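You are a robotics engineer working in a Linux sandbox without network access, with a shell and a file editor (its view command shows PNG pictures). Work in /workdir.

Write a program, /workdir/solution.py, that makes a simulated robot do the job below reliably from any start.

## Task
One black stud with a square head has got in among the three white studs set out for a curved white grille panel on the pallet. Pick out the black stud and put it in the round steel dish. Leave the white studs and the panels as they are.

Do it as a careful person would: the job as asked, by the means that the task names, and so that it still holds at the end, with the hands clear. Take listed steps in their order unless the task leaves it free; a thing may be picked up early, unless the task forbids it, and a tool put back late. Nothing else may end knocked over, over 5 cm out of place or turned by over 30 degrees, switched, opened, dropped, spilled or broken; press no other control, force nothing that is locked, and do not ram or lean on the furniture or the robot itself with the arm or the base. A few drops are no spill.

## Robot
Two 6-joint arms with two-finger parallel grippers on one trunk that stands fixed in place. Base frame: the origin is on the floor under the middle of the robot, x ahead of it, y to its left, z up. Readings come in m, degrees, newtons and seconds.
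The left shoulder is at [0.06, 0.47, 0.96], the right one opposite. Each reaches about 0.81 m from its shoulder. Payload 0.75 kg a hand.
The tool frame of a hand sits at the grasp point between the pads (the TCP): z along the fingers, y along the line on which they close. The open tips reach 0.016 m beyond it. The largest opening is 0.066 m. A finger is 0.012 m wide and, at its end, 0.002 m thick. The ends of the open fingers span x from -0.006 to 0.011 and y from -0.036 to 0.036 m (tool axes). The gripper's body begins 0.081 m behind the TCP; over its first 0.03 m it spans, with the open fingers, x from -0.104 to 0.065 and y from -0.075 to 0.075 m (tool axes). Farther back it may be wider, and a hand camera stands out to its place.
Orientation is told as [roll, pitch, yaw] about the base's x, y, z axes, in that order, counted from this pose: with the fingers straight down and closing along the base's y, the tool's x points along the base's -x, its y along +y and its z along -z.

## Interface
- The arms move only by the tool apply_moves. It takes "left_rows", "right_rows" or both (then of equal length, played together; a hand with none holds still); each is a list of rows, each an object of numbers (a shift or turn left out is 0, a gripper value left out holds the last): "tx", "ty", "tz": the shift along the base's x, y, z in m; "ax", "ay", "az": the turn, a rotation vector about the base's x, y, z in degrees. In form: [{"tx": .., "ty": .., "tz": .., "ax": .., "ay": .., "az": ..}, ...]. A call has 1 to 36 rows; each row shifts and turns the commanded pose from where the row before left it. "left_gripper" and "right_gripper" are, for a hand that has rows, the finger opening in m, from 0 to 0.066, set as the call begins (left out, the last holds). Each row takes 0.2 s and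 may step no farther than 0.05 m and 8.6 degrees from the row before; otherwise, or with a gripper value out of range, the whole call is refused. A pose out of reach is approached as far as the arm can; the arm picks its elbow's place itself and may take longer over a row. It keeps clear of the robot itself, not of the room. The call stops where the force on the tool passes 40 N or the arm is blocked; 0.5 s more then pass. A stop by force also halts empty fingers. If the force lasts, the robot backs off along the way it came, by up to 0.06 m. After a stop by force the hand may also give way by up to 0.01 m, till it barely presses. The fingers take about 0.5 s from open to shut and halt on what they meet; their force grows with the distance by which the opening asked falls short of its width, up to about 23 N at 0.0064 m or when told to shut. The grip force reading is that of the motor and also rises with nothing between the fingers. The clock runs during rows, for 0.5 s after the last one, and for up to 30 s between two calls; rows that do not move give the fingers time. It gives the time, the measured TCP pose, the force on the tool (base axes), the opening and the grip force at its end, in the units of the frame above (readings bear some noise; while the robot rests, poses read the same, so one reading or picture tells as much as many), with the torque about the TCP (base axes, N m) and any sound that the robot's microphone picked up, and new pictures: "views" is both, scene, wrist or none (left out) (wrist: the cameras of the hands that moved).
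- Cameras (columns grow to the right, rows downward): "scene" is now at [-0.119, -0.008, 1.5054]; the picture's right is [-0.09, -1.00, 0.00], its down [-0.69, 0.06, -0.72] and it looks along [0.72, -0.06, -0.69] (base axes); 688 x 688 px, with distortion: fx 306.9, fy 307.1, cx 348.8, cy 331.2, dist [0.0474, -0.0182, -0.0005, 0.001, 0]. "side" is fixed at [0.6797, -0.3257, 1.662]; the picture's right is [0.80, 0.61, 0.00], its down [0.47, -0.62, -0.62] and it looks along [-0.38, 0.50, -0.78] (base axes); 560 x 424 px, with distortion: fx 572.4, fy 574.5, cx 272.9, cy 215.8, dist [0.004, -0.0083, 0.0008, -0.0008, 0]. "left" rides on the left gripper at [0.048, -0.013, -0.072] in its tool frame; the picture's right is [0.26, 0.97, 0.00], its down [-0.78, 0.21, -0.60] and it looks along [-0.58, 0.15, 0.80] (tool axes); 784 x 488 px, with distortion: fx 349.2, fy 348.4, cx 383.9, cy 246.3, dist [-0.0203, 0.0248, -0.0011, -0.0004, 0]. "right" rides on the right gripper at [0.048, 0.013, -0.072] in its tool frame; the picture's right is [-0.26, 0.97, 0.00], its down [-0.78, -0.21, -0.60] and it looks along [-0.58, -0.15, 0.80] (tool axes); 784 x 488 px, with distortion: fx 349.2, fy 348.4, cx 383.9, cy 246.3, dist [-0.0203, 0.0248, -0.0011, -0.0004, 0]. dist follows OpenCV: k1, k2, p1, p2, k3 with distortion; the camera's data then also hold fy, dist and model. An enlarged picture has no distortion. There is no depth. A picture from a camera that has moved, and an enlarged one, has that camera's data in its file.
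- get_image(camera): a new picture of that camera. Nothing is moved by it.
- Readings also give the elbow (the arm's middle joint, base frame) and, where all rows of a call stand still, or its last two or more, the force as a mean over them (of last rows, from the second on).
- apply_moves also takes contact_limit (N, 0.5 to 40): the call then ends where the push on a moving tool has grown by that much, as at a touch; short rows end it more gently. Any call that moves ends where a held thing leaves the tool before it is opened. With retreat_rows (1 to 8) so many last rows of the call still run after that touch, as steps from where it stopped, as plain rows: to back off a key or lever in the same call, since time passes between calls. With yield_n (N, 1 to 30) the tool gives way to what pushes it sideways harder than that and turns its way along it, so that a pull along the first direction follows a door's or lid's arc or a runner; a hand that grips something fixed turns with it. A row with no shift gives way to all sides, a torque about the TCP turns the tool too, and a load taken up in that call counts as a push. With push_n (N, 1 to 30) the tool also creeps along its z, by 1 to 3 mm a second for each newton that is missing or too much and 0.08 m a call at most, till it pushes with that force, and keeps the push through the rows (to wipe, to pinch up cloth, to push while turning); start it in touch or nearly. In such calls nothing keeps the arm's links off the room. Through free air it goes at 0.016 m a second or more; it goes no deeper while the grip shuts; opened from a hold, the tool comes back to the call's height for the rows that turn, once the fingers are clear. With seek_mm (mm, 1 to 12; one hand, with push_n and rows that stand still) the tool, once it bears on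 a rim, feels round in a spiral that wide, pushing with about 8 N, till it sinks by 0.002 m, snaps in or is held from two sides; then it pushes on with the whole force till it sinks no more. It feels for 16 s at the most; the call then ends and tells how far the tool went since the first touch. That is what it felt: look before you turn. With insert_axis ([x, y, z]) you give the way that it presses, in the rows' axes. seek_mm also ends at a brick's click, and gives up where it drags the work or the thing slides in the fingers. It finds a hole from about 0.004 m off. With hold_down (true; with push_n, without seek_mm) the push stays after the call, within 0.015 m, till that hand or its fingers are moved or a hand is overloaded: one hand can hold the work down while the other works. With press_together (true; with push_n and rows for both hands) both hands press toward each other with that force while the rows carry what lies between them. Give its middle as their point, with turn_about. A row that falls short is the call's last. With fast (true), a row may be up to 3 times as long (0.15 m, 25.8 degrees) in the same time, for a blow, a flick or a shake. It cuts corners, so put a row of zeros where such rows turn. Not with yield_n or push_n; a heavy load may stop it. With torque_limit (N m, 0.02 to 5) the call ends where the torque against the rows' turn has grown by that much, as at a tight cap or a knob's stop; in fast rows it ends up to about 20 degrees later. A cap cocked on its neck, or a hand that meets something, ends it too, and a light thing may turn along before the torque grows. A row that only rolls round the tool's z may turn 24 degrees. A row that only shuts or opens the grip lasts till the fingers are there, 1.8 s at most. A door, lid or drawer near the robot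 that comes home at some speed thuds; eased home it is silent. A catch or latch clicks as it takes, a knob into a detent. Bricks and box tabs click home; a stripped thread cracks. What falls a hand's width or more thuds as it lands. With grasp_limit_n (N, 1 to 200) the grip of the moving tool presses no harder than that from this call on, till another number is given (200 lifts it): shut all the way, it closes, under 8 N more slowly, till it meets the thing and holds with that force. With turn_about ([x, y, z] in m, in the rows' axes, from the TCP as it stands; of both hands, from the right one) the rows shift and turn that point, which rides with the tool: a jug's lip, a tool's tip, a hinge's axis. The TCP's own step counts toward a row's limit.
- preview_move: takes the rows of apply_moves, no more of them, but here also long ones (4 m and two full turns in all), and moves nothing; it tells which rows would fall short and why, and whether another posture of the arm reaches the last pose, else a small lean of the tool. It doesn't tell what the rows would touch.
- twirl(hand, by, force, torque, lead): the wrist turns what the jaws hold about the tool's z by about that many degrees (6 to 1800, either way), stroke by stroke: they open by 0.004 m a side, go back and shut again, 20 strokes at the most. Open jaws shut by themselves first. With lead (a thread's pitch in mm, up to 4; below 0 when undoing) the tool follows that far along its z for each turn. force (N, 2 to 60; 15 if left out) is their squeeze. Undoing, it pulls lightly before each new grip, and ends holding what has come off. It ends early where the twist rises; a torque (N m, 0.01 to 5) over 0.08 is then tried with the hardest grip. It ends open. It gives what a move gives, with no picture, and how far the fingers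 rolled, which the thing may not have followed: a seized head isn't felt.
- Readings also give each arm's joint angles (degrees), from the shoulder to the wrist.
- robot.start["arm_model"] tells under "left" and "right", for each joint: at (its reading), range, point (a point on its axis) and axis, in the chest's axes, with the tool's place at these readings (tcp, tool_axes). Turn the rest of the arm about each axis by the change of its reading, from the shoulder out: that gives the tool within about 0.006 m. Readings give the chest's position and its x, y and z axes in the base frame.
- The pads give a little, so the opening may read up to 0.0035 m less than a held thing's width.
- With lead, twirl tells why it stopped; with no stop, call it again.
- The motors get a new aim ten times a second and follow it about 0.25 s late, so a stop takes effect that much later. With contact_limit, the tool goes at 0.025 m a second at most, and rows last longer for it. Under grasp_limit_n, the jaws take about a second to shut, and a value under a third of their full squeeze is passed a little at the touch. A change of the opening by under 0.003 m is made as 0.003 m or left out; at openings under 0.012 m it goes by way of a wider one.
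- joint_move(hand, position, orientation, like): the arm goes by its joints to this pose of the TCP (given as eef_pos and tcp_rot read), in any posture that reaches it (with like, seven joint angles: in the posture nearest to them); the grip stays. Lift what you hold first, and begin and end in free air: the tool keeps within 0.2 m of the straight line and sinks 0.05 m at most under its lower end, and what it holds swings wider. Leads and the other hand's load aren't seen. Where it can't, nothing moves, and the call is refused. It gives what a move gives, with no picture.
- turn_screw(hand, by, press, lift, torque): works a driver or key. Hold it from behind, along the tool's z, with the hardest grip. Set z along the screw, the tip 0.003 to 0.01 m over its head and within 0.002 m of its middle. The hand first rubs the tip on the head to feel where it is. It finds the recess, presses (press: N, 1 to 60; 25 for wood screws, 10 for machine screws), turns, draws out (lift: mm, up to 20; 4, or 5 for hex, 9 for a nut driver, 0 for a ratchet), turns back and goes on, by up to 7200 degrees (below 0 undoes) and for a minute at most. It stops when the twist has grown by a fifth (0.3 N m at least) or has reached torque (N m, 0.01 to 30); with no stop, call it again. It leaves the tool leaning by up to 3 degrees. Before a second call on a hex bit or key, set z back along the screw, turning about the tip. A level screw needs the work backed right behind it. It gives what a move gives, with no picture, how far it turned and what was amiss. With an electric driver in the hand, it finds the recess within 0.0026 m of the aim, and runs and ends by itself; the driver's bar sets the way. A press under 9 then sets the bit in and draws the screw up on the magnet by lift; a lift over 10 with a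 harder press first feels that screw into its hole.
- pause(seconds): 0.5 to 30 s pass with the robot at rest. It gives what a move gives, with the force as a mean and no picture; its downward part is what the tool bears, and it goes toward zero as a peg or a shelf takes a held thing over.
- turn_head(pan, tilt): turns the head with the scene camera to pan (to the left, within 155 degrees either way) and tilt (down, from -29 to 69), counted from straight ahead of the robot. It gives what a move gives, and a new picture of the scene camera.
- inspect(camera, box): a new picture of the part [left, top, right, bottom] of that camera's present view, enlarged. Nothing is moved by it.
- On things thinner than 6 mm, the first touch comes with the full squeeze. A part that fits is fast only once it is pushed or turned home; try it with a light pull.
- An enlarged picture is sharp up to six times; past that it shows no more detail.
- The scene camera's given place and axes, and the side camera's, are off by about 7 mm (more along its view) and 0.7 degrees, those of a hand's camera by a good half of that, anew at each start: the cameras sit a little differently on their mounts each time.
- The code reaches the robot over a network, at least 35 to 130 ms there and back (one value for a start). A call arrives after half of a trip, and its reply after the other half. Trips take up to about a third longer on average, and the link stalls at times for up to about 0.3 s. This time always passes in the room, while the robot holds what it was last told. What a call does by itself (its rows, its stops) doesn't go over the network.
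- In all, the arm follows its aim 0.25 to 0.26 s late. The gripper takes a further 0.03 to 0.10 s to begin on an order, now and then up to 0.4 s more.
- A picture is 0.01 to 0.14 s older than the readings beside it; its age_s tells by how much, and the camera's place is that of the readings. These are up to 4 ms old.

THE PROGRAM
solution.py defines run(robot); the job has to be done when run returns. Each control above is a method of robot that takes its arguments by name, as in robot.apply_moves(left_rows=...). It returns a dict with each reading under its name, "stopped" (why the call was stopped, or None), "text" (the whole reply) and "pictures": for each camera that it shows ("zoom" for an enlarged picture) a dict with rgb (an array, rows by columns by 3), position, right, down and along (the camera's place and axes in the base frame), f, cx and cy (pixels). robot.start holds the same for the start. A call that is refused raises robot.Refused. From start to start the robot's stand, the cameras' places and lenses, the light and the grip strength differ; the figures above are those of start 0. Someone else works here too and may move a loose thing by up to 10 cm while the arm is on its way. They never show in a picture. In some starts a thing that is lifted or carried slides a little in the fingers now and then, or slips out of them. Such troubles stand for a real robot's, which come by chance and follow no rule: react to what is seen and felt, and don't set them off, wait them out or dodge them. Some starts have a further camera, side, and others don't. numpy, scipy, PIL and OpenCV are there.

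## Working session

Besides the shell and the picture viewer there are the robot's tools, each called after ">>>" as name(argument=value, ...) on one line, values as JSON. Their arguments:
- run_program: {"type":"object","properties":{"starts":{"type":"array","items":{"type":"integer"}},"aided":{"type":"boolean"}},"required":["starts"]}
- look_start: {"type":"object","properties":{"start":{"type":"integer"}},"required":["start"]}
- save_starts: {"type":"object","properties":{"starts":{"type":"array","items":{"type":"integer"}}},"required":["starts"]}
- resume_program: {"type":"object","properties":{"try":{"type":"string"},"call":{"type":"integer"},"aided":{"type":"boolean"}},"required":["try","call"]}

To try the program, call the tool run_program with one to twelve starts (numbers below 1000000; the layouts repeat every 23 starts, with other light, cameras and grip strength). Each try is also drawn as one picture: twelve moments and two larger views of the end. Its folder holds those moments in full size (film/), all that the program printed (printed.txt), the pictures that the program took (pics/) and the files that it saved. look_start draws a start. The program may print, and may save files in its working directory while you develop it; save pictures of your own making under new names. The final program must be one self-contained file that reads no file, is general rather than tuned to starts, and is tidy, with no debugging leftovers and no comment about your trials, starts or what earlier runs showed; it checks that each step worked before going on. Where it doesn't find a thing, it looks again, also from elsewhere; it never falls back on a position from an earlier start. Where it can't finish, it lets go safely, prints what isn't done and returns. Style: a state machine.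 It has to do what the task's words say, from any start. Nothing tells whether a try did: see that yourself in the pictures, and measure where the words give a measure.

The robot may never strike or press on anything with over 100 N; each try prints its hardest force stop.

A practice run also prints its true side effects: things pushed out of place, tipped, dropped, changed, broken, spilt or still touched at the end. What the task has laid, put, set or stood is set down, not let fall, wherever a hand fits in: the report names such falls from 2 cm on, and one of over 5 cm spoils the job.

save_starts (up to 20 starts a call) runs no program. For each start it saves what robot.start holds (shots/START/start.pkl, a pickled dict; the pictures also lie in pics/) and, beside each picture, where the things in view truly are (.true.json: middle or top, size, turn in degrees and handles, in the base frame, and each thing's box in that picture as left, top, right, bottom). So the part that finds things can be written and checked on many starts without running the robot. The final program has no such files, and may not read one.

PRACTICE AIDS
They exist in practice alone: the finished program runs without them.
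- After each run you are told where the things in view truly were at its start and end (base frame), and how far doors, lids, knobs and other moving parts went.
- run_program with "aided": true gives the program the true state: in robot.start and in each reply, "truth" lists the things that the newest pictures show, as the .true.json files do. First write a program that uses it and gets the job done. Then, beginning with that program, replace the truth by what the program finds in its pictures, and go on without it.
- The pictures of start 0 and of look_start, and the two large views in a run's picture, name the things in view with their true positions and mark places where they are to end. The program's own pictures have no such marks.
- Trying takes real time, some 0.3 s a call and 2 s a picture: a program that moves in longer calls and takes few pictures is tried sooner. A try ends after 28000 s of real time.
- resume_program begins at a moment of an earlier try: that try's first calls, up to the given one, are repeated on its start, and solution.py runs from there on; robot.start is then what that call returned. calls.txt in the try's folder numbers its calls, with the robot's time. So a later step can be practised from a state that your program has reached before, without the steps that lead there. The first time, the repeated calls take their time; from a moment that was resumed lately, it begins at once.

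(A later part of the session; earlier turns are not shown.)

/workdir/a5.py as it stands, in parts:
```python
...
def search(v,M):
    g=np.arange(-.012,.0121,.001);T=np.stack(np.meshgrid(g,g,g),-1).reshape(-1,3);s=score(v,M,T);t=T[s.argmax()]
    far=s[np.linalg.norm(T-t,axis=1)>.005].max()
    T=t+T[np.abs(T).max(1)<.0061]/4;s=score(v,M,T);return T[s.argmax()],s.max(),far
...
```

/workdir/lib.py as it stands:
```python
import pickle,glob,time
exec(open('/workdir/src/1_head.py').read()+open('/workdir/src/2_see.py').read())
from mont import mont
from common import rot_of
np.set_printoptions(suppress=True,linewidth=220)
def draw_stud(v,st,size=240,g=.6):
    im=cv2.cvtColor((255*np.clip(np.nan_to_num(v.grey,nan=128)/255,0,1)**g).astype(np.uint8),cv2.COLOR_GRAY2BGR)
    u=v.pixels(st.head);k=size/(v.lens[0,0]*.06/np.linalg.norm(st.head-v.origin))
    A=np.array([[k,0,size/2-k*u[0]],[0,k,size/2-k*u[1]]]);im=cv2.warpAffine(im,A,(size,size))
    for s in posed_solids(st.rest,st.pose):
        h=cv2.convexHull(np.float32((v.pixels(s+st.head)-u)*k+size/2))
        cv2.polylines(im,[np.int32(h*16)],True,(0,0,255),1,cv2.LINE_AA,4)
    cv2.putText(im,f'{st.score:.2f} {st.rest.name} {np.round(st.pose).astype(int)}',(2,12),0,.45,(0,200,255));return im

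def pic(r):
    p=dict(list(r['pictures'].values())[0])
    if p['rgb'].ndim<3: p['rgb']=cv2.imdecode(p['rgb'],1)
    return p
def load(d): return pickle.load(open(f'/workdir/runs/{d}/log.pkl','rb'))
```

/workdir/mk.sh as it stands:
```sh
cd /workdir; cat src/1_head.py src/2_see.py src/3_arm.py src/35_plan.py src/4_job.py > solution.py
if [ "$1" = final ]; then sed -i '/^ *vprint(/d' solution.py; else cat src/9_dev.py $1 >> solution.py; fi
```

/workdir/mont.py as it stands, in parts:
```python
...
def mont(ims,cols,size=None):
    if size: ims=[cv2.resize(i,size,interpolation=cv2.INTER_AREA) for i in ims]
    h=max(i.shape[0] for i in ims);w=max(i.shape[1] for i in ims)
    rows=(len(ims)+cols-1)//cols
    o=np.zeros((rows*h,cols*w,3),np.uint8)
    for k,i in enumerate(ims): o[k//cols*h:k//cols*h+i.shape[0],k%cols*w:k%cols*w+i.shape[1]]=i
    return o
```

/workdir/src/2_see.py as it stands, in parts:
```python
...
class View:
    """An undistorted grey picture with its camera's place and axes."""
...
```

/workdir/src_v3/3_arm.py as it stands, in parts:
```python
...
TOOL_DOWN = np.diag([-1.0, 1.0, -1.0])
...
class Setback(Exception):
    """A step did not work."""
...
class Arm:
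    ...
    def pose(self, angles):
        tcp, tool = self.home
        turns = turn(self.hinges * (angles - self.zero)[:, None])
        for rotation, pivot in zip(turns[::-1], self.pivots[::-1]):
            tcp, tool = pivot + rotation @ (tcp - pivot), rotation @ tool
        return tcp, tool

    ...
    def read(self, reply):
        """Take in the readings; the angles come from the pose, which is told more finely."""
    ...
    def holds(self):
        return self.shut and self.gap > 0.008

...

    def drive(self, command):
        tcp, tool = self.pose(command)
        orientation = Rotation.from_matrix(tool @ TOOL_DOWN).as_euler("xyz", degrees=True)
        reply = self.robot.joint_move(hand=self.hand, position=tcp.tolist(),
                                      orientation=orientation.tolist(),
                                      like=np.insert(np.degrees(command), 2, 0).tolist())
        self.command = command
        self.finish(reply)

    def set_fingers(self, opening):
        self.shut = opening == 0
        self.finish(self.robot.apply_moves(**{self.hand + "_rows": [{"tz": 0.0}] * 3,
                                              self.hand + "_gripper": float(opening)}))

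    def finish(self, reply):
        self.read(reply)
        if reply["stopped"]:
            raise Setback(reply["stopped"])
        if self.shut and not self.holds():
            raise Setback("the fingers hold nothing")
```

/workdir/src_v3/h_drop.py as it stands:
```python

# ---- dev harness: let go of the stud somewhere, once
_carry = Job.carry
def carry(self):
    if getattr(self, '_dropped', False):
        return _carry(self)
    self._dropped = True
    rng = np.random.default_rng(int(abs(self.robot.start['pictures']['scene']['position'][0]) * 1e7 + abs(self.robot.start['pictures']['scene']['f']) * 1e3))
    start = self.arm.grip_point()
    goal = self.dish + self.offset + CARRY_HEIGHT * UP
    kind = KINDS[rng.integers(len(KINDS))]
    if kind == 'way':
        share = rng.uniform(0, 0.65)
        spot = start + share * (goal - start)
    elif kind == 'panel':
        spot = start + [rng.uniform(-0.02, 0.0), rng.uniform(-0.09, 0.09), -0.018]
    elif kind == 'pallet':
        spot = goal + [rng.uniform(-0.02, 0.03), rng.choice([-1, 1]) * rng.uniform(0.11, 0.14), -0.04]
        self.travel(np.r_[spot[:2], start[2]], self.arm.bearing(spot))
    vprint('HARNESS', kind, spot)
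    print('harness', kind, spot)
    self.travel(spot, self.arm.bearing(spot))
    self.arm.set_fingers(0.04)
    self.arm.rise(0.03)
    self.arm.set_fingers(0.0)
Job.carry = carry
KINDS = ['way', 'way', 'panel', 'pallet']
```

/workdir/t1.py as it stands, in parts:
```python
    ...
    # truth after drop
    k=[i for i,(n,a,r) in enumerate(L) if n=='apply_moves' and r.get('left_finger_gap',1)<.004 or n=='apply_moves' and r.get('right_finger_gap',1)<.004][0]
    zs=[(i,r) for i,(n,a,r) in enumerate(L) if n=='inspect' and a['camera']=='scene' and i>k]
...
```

```bash
cd /workdir && for s in 40 41 42 43; do echo == $s; sed -n '/STATE search_by_hand/,/STATE approach/p' runs/019_start$s/verbose.txt | grep -vE 'truth|STATE' | cut -c1-140 | head -9; done; cut -c1-150 runs/019_start41/verbose.txt | head -8
```

```text
== 40
    17 joint l t 18.5 [0.291, 0.4281, 1.4811] [10.2, -14.3, 0.0, 27.2, 0.1, 99.8, 0.3] F 13 gap 0.0659 
    18 joint l t 20.3 [0.4921, 0.0278, 1.1087] [52.0, 40.7, 0.0, 25.7, -20.1, 82.4, 32.7] F 6 gap 0.0659 
  look 1 [ 0.0559 -0.6595  7.2301] 49 [-2.6383 -1.9638  0.    ] 0.9573
    21 joint l t 23.0 [0.2706, 0.312, 1.5389] [51.8, -11.5, 0.0, 24.8, -20.1, 83.0, 32.7] F 9 gap 0.0659 
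    22 joint l t 24.6 [0.3736, 0.4144, 1.373] [10.7, -10.7, 0.0, 45.6, -1.0, 99.1, 0.6] F 7 gap 0.0659 
  studs <0.59 [0.6661 0.012  0.9758] standing [0. 0. 0.]>
  plan right 10.7164 48.4863 22.7213 0.0393
    23 apply r t 31.2 [0.3608, -0.4164, 1.3827] [10.1, -12.2, 0.0, 45.2, 0.0, 99.5, -0.1] F 24 gap 0.039 
    24 joint r t 32.4 [0.2909, -0.4291, 1.4824] [10.4, -14.2, 0.0, 26.8, -0.4, 99.7, 0.0] F 9 gap 0.039 
== 41
    17 joint l t 18.2 [0.2929, 0.4276, 1.4805] [9.1, -13.6, 0.0, 26.3, 1.4, 100.3, 0.0] F 8 gap 0.066 
    18 joint l t 20.1 [0.4848, 0.0167, 1.1139] [54.4, 39.7, 0.0, 28.2, -24.6, 79.7, 37.3] F 9 gap 0.066 
  look 1 [ 6.0014  6.266  -5.0188] 51 [-0.4892  0.1048  0.    ] 0.9605
    21 joint l t 22.2 [0.4753, 0.0307, 1.1664] [54.5, 34.4, 0.0, 28.9, -24.9, 79.5, 37.4] F 30 gap 0.066 stopped (left hand): the force on t
SETBACK search_by_hand: stopped (left hand): the force on the tool passed its limit at 40 N (the readings are from after the stop); the comm
    22 joint l t 23.4 [0.4654, 0.0449, 1.2115] [54.5, 29.8, 0.0, 29.3, -24.9, 79.2, 37.5] F 31 gap 0.066 stopped (left hand): the force on t
SETBACK clear_view: stopped (left hand): the force on the tool passed its limit at 40 N (the readings are from after the stop); the commande
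    23 joint l t 25.1 [0.2817, 0.3013, 1.5361] [54.5, -11.9, 0.0, 29.0, -24.8, 79.2, 37.5] F 14 gap 0.066 
    24 joint l t 26.8 [0.3727, 0.4138, 1.3767] [10.5, -9.9, 0.0, 43.6, -0.6, 100.1, 0.1] F 4 gap 0.066 
== 42
    18 joint l t 18.8 [0.2932, 0.428, 1.4796] [10.9, -13.9, 0.0, 26.9, -0.8, 100.1, 0.2] F 16 gap 0.0661 
    19 joint l t 20.6 [0.4725, 0.0233, 1.1178] [55.7, 39.7, 0.0, 26.8, -26.8, 84.3, 41.3] F 8 gap 0.0661 
  look 1 [-6.7714 -2.7166  4.7833] 50 [-4.7132 -2.1753  0.    ] 0.9528
    22 joint l t 23.2 [0.2748, 0.3147, 1.5298] [55.2, -12.1, 0.0, 26.9, -26.2, 84.1, 41.1] F 14 gap 0.0661 
    23 joint l t 24.9 [0.3734, 0.4136, 1.3751] [10.5, -10.5, 0.0, 45.0, -0.5, 99.1, 0.3] F 9 gap 0.0661 
  studs <0.65 [0.669  0.0015 0.9877] standing [ 0.  0. -5.]>
  plan right 5.2392 27.7467 25.2211 0.0389
    24 apply r t 31.0 [0.3721, -0.4149, 1.3734] [10.1, -10.6, 0.0, 45.1, -0.1, 99.7, 0.3] F 14 gap 0.0391 
    25 joint r t 32.1 [0.306, -0.4256, 1.4737] [11.7, -12.8, 0.0, 27.6, -1.8, 99.5, 0.4] F 12 gap 0.0391 
== 43
    18 joint l t 18.7 [0.2954, 0.4271, 1.4784] [10.8, -13.5, 0.0, 26.7, -0.6, 100.3, 0.4] F 14 gap 0.066 
    19 joint l t 20.6 [0.4785, 0.0336, 1.111] [52.9, 39.1, 0.0, 27.4, -20.6, 85.1, 34.8] F 11 gap 0.066 
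  look 1 [-1.0895  1.6564  6.042 ] 47 [1.1825 1.0495 0.    ] 0.9613
    22 joint l t 23.0 [0.27, 0.3074, 1.5254] [53.5, -12.0, 0.0, 26.7, -21.2, 85.1, 34.9] F 25 gap 0.066 
    23 joint l t 24.6 [0.3723, 0.4143, 1.3782] [10.3, -10.1, 0.0, 43.7, -0.3, 99.9, 0.2] F 9 gap 0.066 
  studs <0.63 [ 0.6578 -0.016   0.9822] standing [ 0.  0. -5.]>
  plan right 6.265 47.2142 32.6902 0.0392
    24 apply r t 31.2 [0.3722, -0.4149, 1.374] [10.2, -10.2, 0.0, 44.4, -0.3, 100.2, 0.2] F 7 gap 0.0389 
    25 joint r t 32.3 [0.309, -0.4267, 1.4715] [10.1, -12.4, 0.0, 27.5, -0.3, 99.8, 0.2] F 15 gap 0.0389 
STATE clear_view
    1 joint l t 1.8 [0.3624, 0.4149, 1.3789] [10.1, -11.8, 0.0, 45.2, 0.3, 100.0, 0.1] F 11 gap 0.066 
      truth [('grille', [0.663, -0.003, 0.974], 0, -90.0), ('steel ', [0.48, 0.03, 0.941], 0, -90.0)]
    2 joint r t 3.6 [0.3626, -0.4152, 1.3784] [10.0, -11.8, 0.0, 45.3, 0.4, 100.0, 0.2] F 8 gap 0.066 
STATE survey
  dish 0.5847 [0.4867 0.0151 0.9625]
  in dish 0.8215731
STATE search_panel
```

```bash
cd /workdir && python - <<'EOF'
s=open('src/3_arm.py').read()
a=s.index('    def drive(');
s=s[:a]+'''    def drive(self, command):
        """Command these angles. As friction alone can stop a move, it is taken up again twice."""
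        tcp, tool = self.pose(command)
        orientation = Rotation.from_matrix(tool @ TOOL_DOWN).as_euler("xyz", degrees=True)
        self.command = command
        for _ in range(3):
            reply = self.robot.joint_move(hand=self.hand, position=tcp.tolist(),
                                          orientation=orientation.tolist(),
                                          like=np.insert(np.degrees(command), 2, 0).tolist())
            self.check_hold(reply)
            if not reply["stopped"]:
                return
        raise Setback(reply["stopped"])

    def set_fingers(self, opening):
        reply = self.robot.apply_moves(**{self.hand + "_rows": [{"tz": 0.0}] * 3,
                                          self.hand + "_gripper": float(opening)})
        self.shut = opening == 0
        self.check_hold(reply)
        if not self.shut and self.gap < opening - 0.005:
            raise Setback("the fingers do not open")

    def check_hold(self, reply):
        self.read(reply)
        if self.shut and not self.holds():
            raise Setback("the fingers hold nothing")
'''
open('src/3_arm.py','w').write(s)
EOF
sh mk.sh src/h_drop.py
```

```text
(no output)
```

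>>> run_program(starts=[32,35,39,44,45,46,47,48,49,50], aided=true)

```text
start 32: the program ran to its end; ended at 103 s after 83 calls; force stops 0; side effects: none; picture: runs/020_start32/film.png
truly, at the start (base frame, m): grille stud middle [0.613, -0.003, 0.974], turned -90.0 degrees; steel parts dish middle [0.43, 0.03, 0.941], turned -90.0 degrees; left-hand grille panel middle [0.558, 0.029, 0.953], turned -90.0 degrees; grille stud middle [0.651, -0.027, 0.974], turned -90.0 degrees; grille stud middle [0.654, 0.029, 0.974], turned -90.0 degrees; grille stud middle [0.653, 0.001, 0.974], turned -90.0 degrees
truly, at the end (base frame, m): grille stud middle [0.419, 0.032, 0.943], turned -141.0 degrees; steel parts dish middle [0.43, 0.03, 0.941], turned -90.0 degrees
harness pallet
Setback in carry: the fingers hold nothing
Done: the black stud is in the dish.

start 35: the program ran to its end; ended at 86 s after 59 calls; force stops 1, the hardest at 40 N; side effects: black stud was dropped, not set down; grille stud was let fall 5 cm into its place; picture: runs/020_start35/film.png
truly, at the start (base frame, m): grille stud middle [0.613, -0.003, 0.974], turned -90.0 degrees; steel parts dish middle [0.43, 0.03, 0.941], turned -90.0 degrees; left-hand grille panel middle [0.558, 0.029, 0.953], turned -90.0 degrees; grille stud middle [0.651, -0.027, 0.974], turned -90.0 degrees; grille stud middle [0.653, 0.001, 0.974], turned -90.0 degrees; grille stud middle [0.654, 0.029, 0.974], turned -90.0 degrees
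truly, at the end (base frame, m): grille stud middle [0.488, -0.045, 0.929], turned 83.0 degrees; steel parts dish middle [0.43, 0.03, 0.941], turned -90.0 degrees
harness way
Setback in carry: the fingers hold nothing
Not done: the black stud was not found, and is not in the dish.

start 39: the program ran to its end; ended at 300 s after 218 calls; force stops 25, the hardest at 42 N; side effects: none; picture: runs/020_start39/film.png
truly, at the start (base frame, m): grille stud middle [0.663, 0.047, 0.974], turned -90.0 degrees; steel parts dish middle [0.48, 0.08, 0.941], turned -90.0 degrees; left-hand grille panel middle [0.608, 0.079, 0.953], turned -90.0 degrees
truly, at the end (base frame, m): grille stud middle [0.579, 0.11, 0.934], turned 86.0 degrees; steel parts dish middle [0.48, 0.08, 0.941], turned -90.0 degrees
harness panel
Setback in carry: the fingers hold nothing
Setback in align: stopped (left hand): the force on the tool passed its limit at 40 N (the readings are from after the stop); the commanded pose is now the measured one
Setback in sight: the hand camera does not see the stud
Setback in sight: no hand can get at the stud
Setback in approach: stopped (left hand): the force on the tool passed its limit at 40 N (the readings are from after the stop); the commanded pose is now the measured one
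Setback in carry: stopped (right hand): the force on the tool passed its limit at 40 N (the readings are from after the stop); the commanded pose is now the measured one
Setback in lift: stopped (right hand): the force on the tool passed its limit at 40 N (the readings are from after the stop); the commanded pose is now the measured one
Setback in lift: stopped (right hand): the force on the tool passed its limit at 40 N (the readings are from after the stop); the commanded pose is now the measured one
Setback in put_back: stopped (right hand): the force on the tool passed its limit at 40 N (the readings are from after the stop); the commanded pose is now the measured one
Setback in put_back: stopped (right hand): the force on the tool passed its limit at 40 N (the readings are from after the stop); the commanded pose is now the measured one
Not done: the black stud is not in the dish, after many attempts.

start 44: the program ran to its end; ended at 109 s after 88 calls; force stops 0; side effects: none; picture: runs/020_start44/film.png
truly, at the start (base frame, m): grille stud middle [0.663, -0.003, 0.974], turned -90.0 degrees; steel parts dish middle [0.48, 0.03, 0.941], turned -90.0 degrees; left-hand grille panel middle [0.608, 0.029, 0.953], turned -90.0 degrees
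truly, at the end (base frame, m): grille stud middle [0.481, 0.033, 0.943], turned -37.0 degrees; steel parts dish middle [0.48, 0.03, 0.941], turned -90.0 degrees
harness pallet
Setback in carry: the fingers hold nothing
Done: the black stud is in the dish.

start 45: the program ran to its end; ended at 33 s after 28 calls; force stops 1, the hardest at 40 N; side effects: black stud was dropped, not set down; grille stud was let fall 8 cm into its place; picture: runs/020_start45/film.png
truly, at the start (base frame, m): grille stud middle [0.663, -0.003, 0.974], turned -90.0 degrees; steel parts dish middle [0.48, 0.03, 0.941], turned -90.0 degrees; left-hand grille panel middle [0.608, 0.029, 0.953], turned -90.0 degrees
truly, at the end (base frame, m): grille stud middle [0.508, -0.08, 0.929], turned -59.0 degrees; steel parts dish middle [0.48, 0.03, 0.941], turned -90.0 degrees; left-hand grille panel middle [0.608, 0.029, 0.953], turned -90.0 degrees; grille stud middle [0.703, 0.001, 0.974], turned -90.0 degrees; grille stud middle [0.701, -0.027, 0.974], turned -90.0 degrees; grille stud middle [0.704, 0.029, 0.974], turned -90.0 degrees; right-hand grille panel middle [0.884, -0.005, 0.953], turned -90.0 degrees
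harness way

start 46: the program ran to its end; ended at 35 s after 32 calls; force stops 3, the hardest at 40 N; side effects: grille stud was let fall 4 cm into its place; picture: runs/020_start46/film.png
truly, at the start (base frame, m): grille stud middle [0.613, -0.003, 0.974], turned -90.0 degrees; steel parts dish middle [0.43, 0.03, 0.941], turned -90.0 degrees; left-hand grille panel middle [0.558, 0.029, 0.953], turned -90.0 degrees; grille stud middle [0.651, -0.027, 0.974], turned -90.0 degrees; grille stud middle [0.653, 0.001, 0.974], turned -90.0 degrees; grille stud middle [0.654, 0.029, 0.974], turned -90.0 degrees
truly, at the end (base frame, m): grille stud middle [0.591, 0.038, 0.969], turned -1.0 degrees; steel parts dish middle [0.43, 0.03, 0.941], turned -90.0 degrees; left-hand grille panel middle [0.558, 0.029, 0.953], turned -90.0 degrees; grille stud middle [0.653, 0.001, 0.974], turned -90.0 degrees; grille stud middle [0.651, -0.027, 0.974], turned -90.0 degrees; grille stud middle [0.654, 0.029, 0.974], turned -90.0 degrees; right-hand grille panel middle [0.834, -0.005, 0.953], turned -90.0 degrees
harness way

start 47: the program ran to its end; ended at 313 s after 175 calls; force stops 0; side effects: black stud was dropped, not set down; grille stud was let fall 7 cm into its place; picture: runs/020_start47/film.png
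truly, at the start (base frame, m): grille stud middle [0.663, 0.047, 0.974], turned -90.0 degrees; steel parts dish middle [0.48, 0.08, 0.941], turned -90.0 degrees; left-hand grille panel middle [0.608, 0.079, 0.953], turned -90.0 degrees
truly, at the end (base frame, m): grille stud middle [0.533, 0.157, 0.929], turned -158.0 degrees; steel parts dish middle [0.48, 0.08, 0.941], turned -90.0 degrees
harness panel
Setback in carry: the fingers hold nothing
Setback in search_by_hand: the place is out of reach
Setback in search_by_hand: the place is out of reach
Setback in search_by_hand: the place is out of reach
Setback in search_by_hand: the place is out of reach
Setback in search_by_hand: the place is out of reach
Setback in search_by_hand: the place is out of reach
Setback in search_by_hand: the place is out of reach
Not done: the black stud is not in the dish, after many attempts.

start 48: the program ran to its end; ended at 33 s after 28 calls; force stops 1, the hardest at 40 N; side effects: grille stud was let fall 4 cm into its place; picture: runs/020_start48/film.png
truly, at the start (base frame, m): grille stud middle [0.663, -0.003, 0.974], turned -90.0 degrees; steel parts dish middle [0.48, 0.03, 0.941], turned -90.0 degrees; left-hand grille panel middle [0.608, 0.029, 0.953], turned -90.0 degrees
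truly, at the end (base frame, m): grille stud middle [0.664, 0.035, 0.97], turned -1.0 degrees; steel parts dish middle [0.48, 0.03, 0.941], turned -90.0 degrees; grille stud middle [0.703, 0.001, 0.974], turned -90.0 degrees; grille stud middle [0.704, 0.029, 0.974], turned -90.0 degrees; grille stud middle [0.701, -0.027, 0.974], turned -90.0 degrees; left-hand grille panel middle [0.608, 0.029, 0.953], turned -90.0 degrees; right-hand grille panel middle [0.884, -0.005, 0.953], turned -90.0 degrees
harness panel

start 49: the program ran to its end; ended at 88 s after 58 calls; force stops 0; side effects: black stud was dropped, not set down; grille stud was let fall 62 cm into its place; picture: runs/020_start49/film.png
truly, at the start (base frame, m): grille stud middle [0.613, -0.003, 0.974], turned -90.0 degrees; steel parts dish middle [0.43, 0.03, 0.941], turned -90.0 degrees; left-hand grille panel middle [0.558, 0.029, 0.953], turned -90.0 degrees; grille stud middle [0.651, -0.027, 0.974], turned -90.0 degrees; grille stud middle [0.653, 0.001, 0.974], turned -90.0 degrees; grille stud middle [0.654, 0.029, 0.974], turned -90.0 degrees
truly, at the end (base frame, m): grille stud middle [0.414, 0.009, 0.339], turned -151.0 degrees; steel parts dish middle [0.43, 0.03, 0.941], turned -90.0 degrees
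harness way
Setback in carry: the fingers hold nothing
Not done: the black stud was not found, and is not in the dish.

start 50: the program ran to its end; ended at 229 s after 173 calls; force stops 0; side effects: none; picture: runs/020_start50/film.png
truly, at the start (base frame, m): grille stud middle [0.663, 0.047, 0.974], turned -90.0 degrees; steel parts dish middle [0.48, 0.08, 0.941], turned -90.0 degrees; left-hand grille panel middle [0.608, 0.079, 0.953], turned -90.0 degrees; grille stud middle [0.704, 0.079, 0.974], turned -90.0 degrees
truly, at the end (base frame, m): grille stud middle [0.481, 0.085, 0.948], turned 175.0 degrees; steel parts dish middle [0.48, 0.08, 0.941], turned -90.0 degrees
harness way
Setback in carry: the fingers hold nothing
Setback in sight: the hand camera does not see the stud
Setback in sight: the hand camera does not see the stud
Setback in approach: the stud is no longer where it was
Setback in sight: the hand camera does not see the stud
Setback in sight: the hand camera does not see the stud
Setback in sight: the hand camera does not see the stud
Done: the black stud is in the dish.
```

```bash
cd /workdir && for s in 45 46; do tail -5 runs/020_start$s/verbose.txt | cut -c1-200; cat runs/020_start$s/printed.txt;  tail -3 runs/020_start$s/calls.txt | cut -c1-200; ls runs/020_start$s; done; echo; sed -n '/HARNESS/,$p' runs/020_start39/verbose.txt | grep -E 'studs <0.[4-9]|sight <|plan|SETB|follow|truth' | cut -c1-130 | uniq | head -36
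```

```text
    26 apply r t 30.8 [0.6194, 0.0061, 1.0183] [41.0, 53.1, 0.0, 28.7, -2.9, 44.0, 0.6] F 9 gap 0.0402 
      truth [('grille', [0.508, -0.08, 0.93], 88, -58.0), ('steel ', [0.48, 0.03, 0.941], 0, -90.0)]
    27 joint r t 31.6 [0.6165, 0.0044, 1.0476] [41.0, 51.4, 0.0, 27.3, -2.7, 45.4, 0.4] F 22 gap 0.0402 
      truth [('grille', [0.508, -0.08, 0.929], 90, -59.0), ('steel ', [0.48, 0.03, 0.941], 0, -90.0)]
    28 apply r t 32.7 [0.617, 0.0036, 1.0512] [40.9, 50.8, 0.0, 28.2, -2.6, 44.6, 0.3] F 22 gap 0.0186 stopped in row 1 (right hand): the force on the tool passed its limit at 40 N (the readings are f
harness way
26 30.8 s apply_moves
27 31.6 s joint_move
28 32.7 s apply_moves
calls.txt
film
film.png
log.pkl
pics
printed.txt
solution.py
verbose.txt
    30 apply l t 32.9 [0.5676, -0.0009, 1.0216] [42.8, 49.4, 0.0, 28.9, -0.1, 60.4, 0.0] F 24 gap 0.04 stopped in row 1 (left hand): the force on the tool passed its limit at 40 N (the readings are fr
      truth [('grille', [0.583, 0.04, 0.977], 113, 87.0), ('steel ', [0.43, 0.03, 0.941], 0, -90.0)]
    31 joint l t 33.7 [0.5654, 0.0003, 1.0524] [42.8, 47.1, 0.0, 28.4, 0.3, 60.4, 0.0] F 9 gap 0.0179 
      truth [('grille', [0.591, 0.038, 0.969], 90, -1.0), ('steel ', [0.43, 0.03, 0.941], 0, -90.0)]
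    32 apply l t 34.8 [0.5664, 0.0002, 1.0552] [42.7, 46.5, 0.0, 29.4, 0.5, 59.2, -0.1] F 25 gap 0.0122 stopped in row 1 (left hand): the force on the tool passed its limit at 40 N (the readings are f
harness way
30 32.9 s apply_moves
31 33.7 s joint_move
32 34.8 s apply_moves
calls.txt
film
film.png
log.pkl
pics
printed.txt
solution.py
verbose.txt

      truth [('grille', [0.653, 0.097, 0.993], 9, -88.0), ('steel ', [0.48, 0.08, 0.941], 0, -90.0)]
      truth [('grille', [0.567, 0.108, 0.936], 19, 129.0), ('steel ', [0.48, 0.08, 0.941], 0, -90.0)]
      truth [('grille', [0.579, 0.11, 0.934], 49, 86.0), ('steel ', [0.48, 0.08, 0.941], 0, -90.0)]
SETBACK carry: the fingers hold nothing
  studs <0.42 [0.6084 0.1189 0.9364] standing [ 0.  0. -6.]>
  plan left 37.8329 -14.314 65.6888 0.0349
  sight <0.38 [0.571  0.1056 0.9393] standing [ 0.  0. 11.]>
  plan left 36.4616 -5.4962 73.2046 0.0367
  follow <0.36 [0.5826 0.1023 0.9425] standing [  0.   0. -11.]> [-8.4044 -2.8856 54.9245]
  follow <0.24 [0.5923 0.1017 0.9409] standing [ 0.  0. -5.]> [-12.023    1.7897  28.0837]
  follow <0.35 [0.5927 0.1027 0.9414] standing [ 0.  0. -2.]> [ 2.6767  1.1713 11.2657]
  follow <0.35 [0.5925 0.1024 0.9411] standing [ 0.  0. -7.]> [ 4.1663  0.7721 10.3043]
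  follow <0.36 [0.5928 0.1027 0.9415] standing [ 0.  0. -1.]> [3.9823 0.9048 9.1208]
  follow <0.36 [0.5933 0.1017 0.942 ] standing [  0.   0. -11.]> [ 3.6569 -0.9765  7.3619]
  follow <0.34 [0.5927 0.1013 0.9413] standing [  0.   0. -19.]> [ 4.722  -1.4957  7.2121]
SETBACK align: stopped (left hand): the force on the tool passed its limit at 40 N (the readings are from after the stop); the com
  studs <0.40 [0.6092 0.121  0.9274] upside down [  0. 180.  10.]>
  studs <0.43 [ 0.592  -0.1727  0.9267] lying [  0.  90. 130.]>
  plan right 62.1503 109.8546 87.4011 0.037
  sight <-1.03 [ 0.5501 -0.2257  0.9239] lying [  0.  90. 118.]>
  sight <-0.44 [ 0.5557 -0.1499  0.9244] lying [ 0. 90. 84.]>
SETBACK sight: the hand camera does not see the stud
  studs <0.42 [0.6125 0.1068 0.9274] upside down [  0. 180.   0.]>
  plan right 44.2173 67.5609 22.2735 0.0378
  sight <0.40 [0.5892 0.1299 0.9215] upside down [  0. 180. -16.]>
SETBACK sight: no hand can get at the stud
  studs <0.42 [0.6126 0.107  0.9274] upside down [  0.  180.    0.5]>
  plan left 40.6082 -62.7189 73.9152 0.0384
  sight <0.40 [0.5953 0.1551 0.9339] upside down [  0.  180.    2.5]>
  plan left 41.5191 -60.4788 75.543 0.0384
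  follow <0.38 [0.5953 0.1532 0.9316] upside down [  0.  180.    5.5]> [-1.6719 -0.7656 53.22  ]
SETBACK approach: stopped (left hand): the force on the tool passed its limit at 40 N (the readings are from after the stop); the 
  studs <0.46 [ 0.5936 -0.173   0.9267] lying [  0.  90. 127.]>
  plan right 69.0381 13.7498 72.3456 0.0458
  sight <0.27 [ 0.6099 -0.126   0.9293] lying [  0.  90. 112.]>
  sight <0.33 [ 0.5468 -0.1303  0.9295] lying [  0.  90. 154.]>
```

```bash
cd /workdir && sed -n '/HARNESS/,$p' runs/020_start50/verbose.txt | grep -E 'studs <0.[4-9]|sight <|plan|SETB|follow|truth' | cut -c1-110 | uniq | head -50;  for s in 32 44; do sed -n '/HARNESS/,$p' runs/020_start$s/verbose.txt | grep -E 'studs <0.[4-9]|sight <|plan' | cut -c1-110 | uniq; done
```

```text
      truth [('grille', [0.647, 0.05, 1.008], 3, -119.0), ('steel ', [0.48, 0.08, 0.941], 0, -90.0)]
      truth [('grille', [0.64, 0.019, 0.973], 126, -169.0), ('steel ', [0.48, 0.08, 0.941], 0, -90.0)]
SETBACK carry: the fingers hold nothing
  studs <0.70 [0.6269 0.0059 0.9841] tilted [ -3.  72. 219.]>
  plan left 25.3777 -58.1035 35.1774 0.0462
  sight <0.18 [0.5996 0.015  0.9799] tilted [-13.  56. 224.]>
  sight <-0.08 [0.6424 0.0232 0.9799] tilted [ 13.  64. 175.]>
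SETBACK sight: the hand camera does not see the stud
  studs <0.70 [0.627  0.0059 0.9841] tilted [ -3.  72. 219.]>
  plan left 25.4117 -58.0987 34.9986 0.0462
  sight <-0.12 [0.6418 0.0234 0.9819] tilted [ 16.  66. 175.]>
  sight <-0.17 [0.6418 0.0239 0.9808] tilted [ 10.  64. 178.]>
SETBACK sight: the hand camera does not see the stud
  studs <0.70 [0.6265 0.0056 0.9841] tilted [ 45. 127. 312.]>
  plan left 34.8962 -48.1411 38.9693 0.0393
  sight <0.44 [0.64   0.02   0.9798] tilted [ 51. 127. 313.]>
  plan left 34.9439 -47.8197 39.1998 0.0394
  follow <0.11 [0.6368 0.0242 0.9806] tilted [ 51. 119. 316.]> [ 3.13   -0.4948 49.259 ]
SETBACK approach: the stud is no longer where it was
  studs <0.69 [0.6265 0.0056 0.9841] tilted [ 45. 127. 312.]>
  plan left 34.8823 -47.8196 39.3636 0.0393
  sight <0.39 [0.6385 0.0206 0.9796] tilted [ 45. 132. 306.]>
  sight <0.30 [0.6381 0.0213 0.9782] tilted [ 48. 135. 309.]>
SETBACK sight: the hand camera does not see the stud
  studs <0.71 [0.6269 0.0059 0.9841] tilted [ -3.  72. 219.]>
  plan left 25.2876 -57.782 35.7268 0.0462
  sight <-0.13 [0.6419 0.0233 0.9806] tilted [ 13.  66. 175.]>
  sight <-0.22 [0.6408 0.0257 0.9816] tilted [  8.  72. 167.]>
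SETBACK sight: the hand camera does not see the stud
  studs <0.71 [0.6269 0.0059 0.9841] tilted [ -3.  72. 219.]>
  plan left 25.3939 -57.7821 35.143 0.0462
  sight <-0.15 [0.6417 0.0239 0.9812] tilted [ 13.  66. 175.]>
  sight <-0.50 [0.6425 0.0238 0.98  ] tilted [ -6.  72. 197.]>
SETBACK sight: the hand camera does not see the stud
  studs <0.69 [0.6265 0.0057 0.9841] tilted [ 45. 127. 312.]>
  plan left 34.8827 -47.8195 39.3586 0.0393
  sight <0.44 [0.6396 0.0204 0.9789] tilted [ 51. 127. 312.]>
  plan left 34.8747 -47.8202 39.4632 0.0393
  follow <0.49 [0.6406 0.0211 0.9778] tilted [ 51. 124. 317.]> [ 7.1451  0.0149 58.4184]
  follow <0.41 [0.641  0.0221 0.9778] tilted [ 51. 110. 328.]> [ 3.2313  1.2047 27.6769]
  follow <0.26 [0.6402 0.0219 0.9756] tilted [ 51. 126. 312.]> [-0.0747  0.2053 -1.0325]
      truth [('grille', [0.639, 0.018, 0.973], 125, -172.0), ('steel ', [0.48, 0.08, 0.941], 0, -90.0)]
      truth [('grille', [0.638, 0.019, 1.043], 119, -168.0), ('steel ', [0.48, 0.08, 0.941], 0, -90.0)]
      truth [('grille', [0.587, 0.041, 1.043], 135, -176.0), ('steel ', [0.48, 0.08, 0.941], 0, -90.0)]
      truth [('grille', [0.534, 0.063, 1.044], 150, -180.0), ('steel ', [0.48, 0.08, 0.941], 0, -90.0)]
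      truth [('grille', [0.482, 0.086, 1.046], 163, 179.0), ('steel ', [0.48, 0.08, 0.941], 0, -90.0)]
      truth [('grille', [0.482, 0.087, 1.046], 163, 179.0), ('steel ', [0.48, 0.08, 0.941], 0, -90.0)]
      truth [('grille', [0.482, 0.084, 0.974], 171, 177.0), ('steel ', [0.48, 0.08, 0.941], 0, -90.0)]
      truth [('grille', [0.482, 0.084, 0.968], 171, 177.0), ('steel ', [0.48, 0.08, 0.941], 0, -90.0)]
      truth [('grille', [0.482, 0.084, 0.963], 172, 177.0), ('steel ', [0.48, 0.08, 0.941], 0, -90.0)]
  studs <0.88 [0.4288 0.1751 0.9423] standing [ 0.  0. 48.]>
  plan left 0.0067 -38.3257 92.0 0.0337
  sight <0.46 [0.4308 0.1661 0.9355] standing [ 0.  0. 53.]>
  plan left 0.0027 -39.3323 92.0 0.0333
  studs <0.69 [ 0.4821 -0.0951  0.932 ] lying [ 0. 90.  0.]>
  plan right 3.0657 10.7354 83.7603 0.0342
  sight <0.50 [ 0.4963 -0.0895  0.932 ] lying [ 0. 90. -3.]>
  plan right 3.8604 1.0978 80.7019 0.0332
```

```bash
cd /workdir && cat > t2.py <<'EOF'
from lib import *
ims=[]
for s,ks in ((50,(0,1,4,5,-4,-3,-2,-1)),):
    L=load(f'020_start{s}')
    k=[i for i,(n,a,r) in enumerate(L) if n=='apply_moves' and r.get('left_finger_gap',1)<.004 or n=='apply_moves' and r.get('right_finger_gap',1)<.004][0]
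    zs=[(i,r) for i,(n,a,r) in enumerate(L) if n=='inspect' and a['camera']!='scene' and i>k]
    for j in ks:
        i,r=zs[j]
        p=pic(r);v=View(p)
        im=np.ascontiguousarray(p['rgb'][...,::-1]);im=cv2.resize(im,(390,390),interpolation=cv2.INTER_AREA);im=(255*(im/255)**.7).astype(np.uint8)
        cv2.putText(im,f'{s} {i} white {v.white:.0f} med {np.median(v.grey):.0f}',(2,12),0,.45,(0,200,255));ims.append(im)
cv2.imwrite('m1.png',mont(ims,4))
EOF
python t2.py
```

```text
(no output)
```

View /workdir/m1.png

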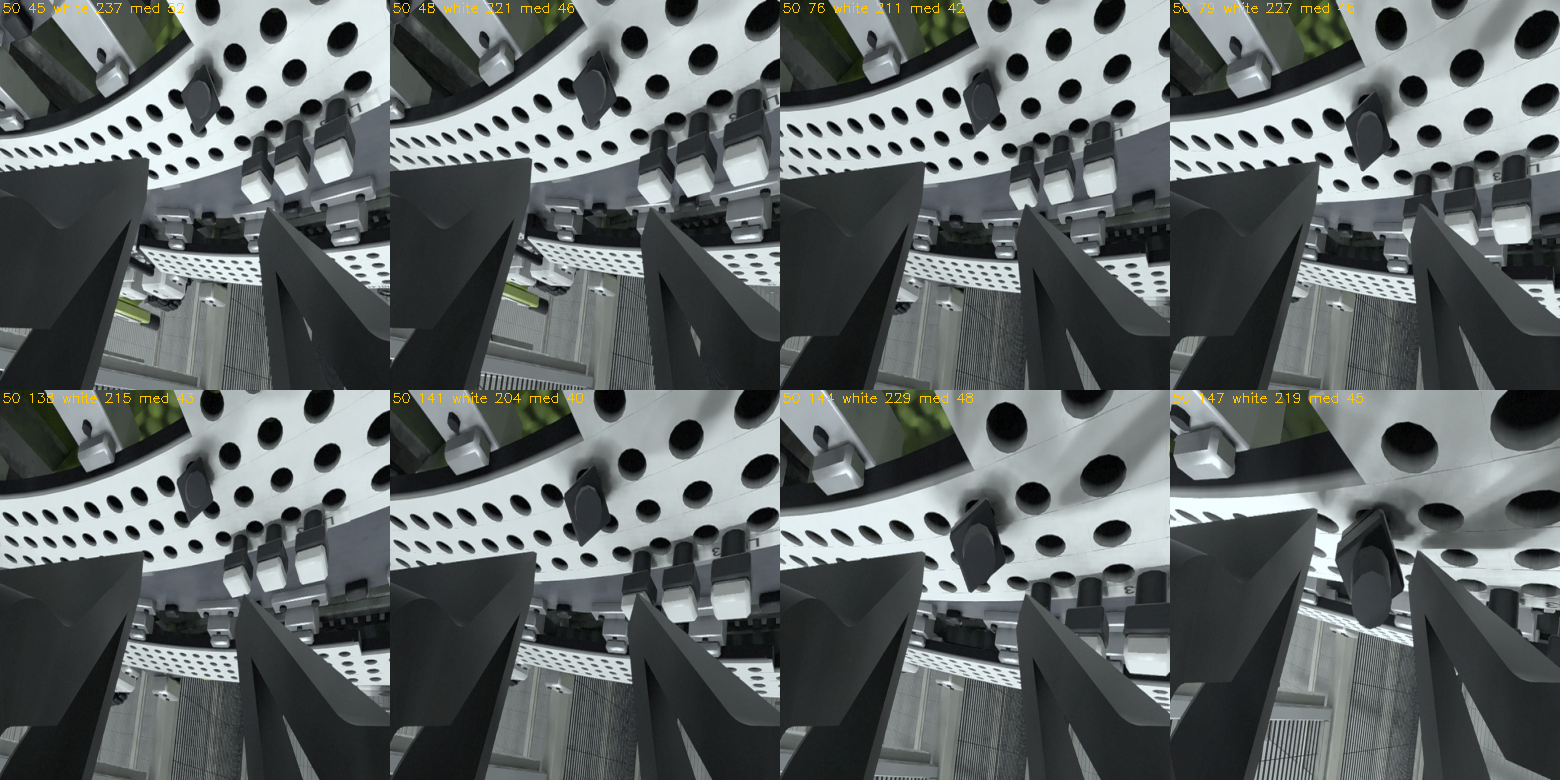

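```bash
cd /workdir && cat ds.py; ls *.pkl 2>/dev/null; grep -h truth runs/01[589]_*/verbose.txt runs/020_*/verbose.txt | python -c "
import sys,re,collections
c=collections.Counter()
for l in sys.stdin:
    m=re.search(r\"grille', \[([\d.\-]+), ([\d.\-]+), ([\d.\-]+)\], (\d+)\",l)
    if m and .955<float(m[3])<.978 and float(m[1])>.56 and int(m[4])>12: c[(m[1],m[2],m[3],m[4])]+=1
print(c)"
```

```text
# dataset of corrected views
from lib import *
import os,sys
from multiprocessing import Pool
def do(d):
    f=f'ds/{d}.pkl'
    if os.path.exists(f):return
    log=load(d);out=[];sh={};tilt={};lev={};arm=None;tr=None;shut=False;k_=0
    for i,(n,k,r) in enumerate(log):
        if 'left_eef_pos' in r:arm=r
        for t in r.get('truth',[]):
            if t['name']=='grille stud' and t is r['truth'][0]:tr=t
        for h in('left','right'):
            if k.get(h+'_gripper') is not None: shut=k[h+'_gripper']==0
        if n!='inspect' or shut or tr is None or tr['centre'][2]<.962:continue
        h=k['camera']
        if h=='scene':
            if log[i-1][0]!='turn_head':continue
            v=View(pic(r));P=fit_panel(v,.003)
            if not P:continue
            v.axes=P.tilt@v.axes;out.append(dict(d=d,i=i,kind='head',v=v,level=v.origin[2]-P.drop,holes=P.holes+v.origin,tr=tr));k_=0;continue
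        tcp=np.array(arm[h+'_eef_pos']);T=rot_of(arm,h);g=arm[h+'_finger_gap']
        share,s=fit_fingers(View(pic(log[i-1][2])),tcp,T,g)
        if share>.5:sh.setdefault(h,[]).append(s)
        v=View(pic(r));P=fit_panel(v,.1) if k_<3 else None
        if P:tilt[h]=P.tilt
        if h not in tilt:continue
        v.axes=tilt[h]@v.axes;v.origin=tcp+tilt[h]@(v.origin+T@np.median(sh.get(h,[np.zeros(3)]),axis=0)-tcp)
        if P:lev[h]=v.origin[2]-P.drop
        hide_fingers(v,tcp,tilt[h]@T,g)
        out.append(dict(d=d,i=i,kind=k_,v=v,level=lev[h],holes=P and P.holes+v.origin,tr=tr));k_+=1
    for o in out:
        o['v']={a:b for a,b in o['v'].__dict__.items() if a!='slopes'}
    pickle.dump(out,open(f,'wb'))
def get(pat='*'):
    out=[]
    for f in sorted(glob.glob(f'ds/{pat}.pkl')):
        for o in pickle.load(open(f,'rb')):
            v=View.__new__(View);v.__dict__=o['v'];o['v']=v;out.append(o)
    return out
if __name__=='__main__':
    os.makedirs('ds',exist_ok=True)
    Pool(os.cpu_count()).map(do,[d[5:] for p in sys.argv[1:] for d in glob.glob('runs/'+p+'_*')])
finger.pkl
Counter({('0.626', '0.063', '0.973', '122'): 1, ('0.626', '0.063', '0.973', '123'): 1, ('0.624', '0.065', '0.977', '128'): 1, ('0.606', '0.082', '0.969', '90'): 1, ('0.606', '0.083', '0.969', '90'): 1, ('0.616', '0.031', '0.969', '90'): 1, ('0.62', '0.003', '0.97', '90'): 1, ('0.619', '-0.015', '0.97', '78'): 1, ('0.617', '-0.028', '0.969', '86'): 1, ('0.616', '-0.03', '0.969', '86'): 1, ('0.583', '0.04', '0.977', '113'): 1, ('0.591', '0.038', '0.969', '90'): 1, ('0.664', '0.035', '0.97', '90'): 1, ('0.64', '0.019', '0.973', '126'): 1, ('0.639', '0.018', '0.973', '125'): 1})
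```

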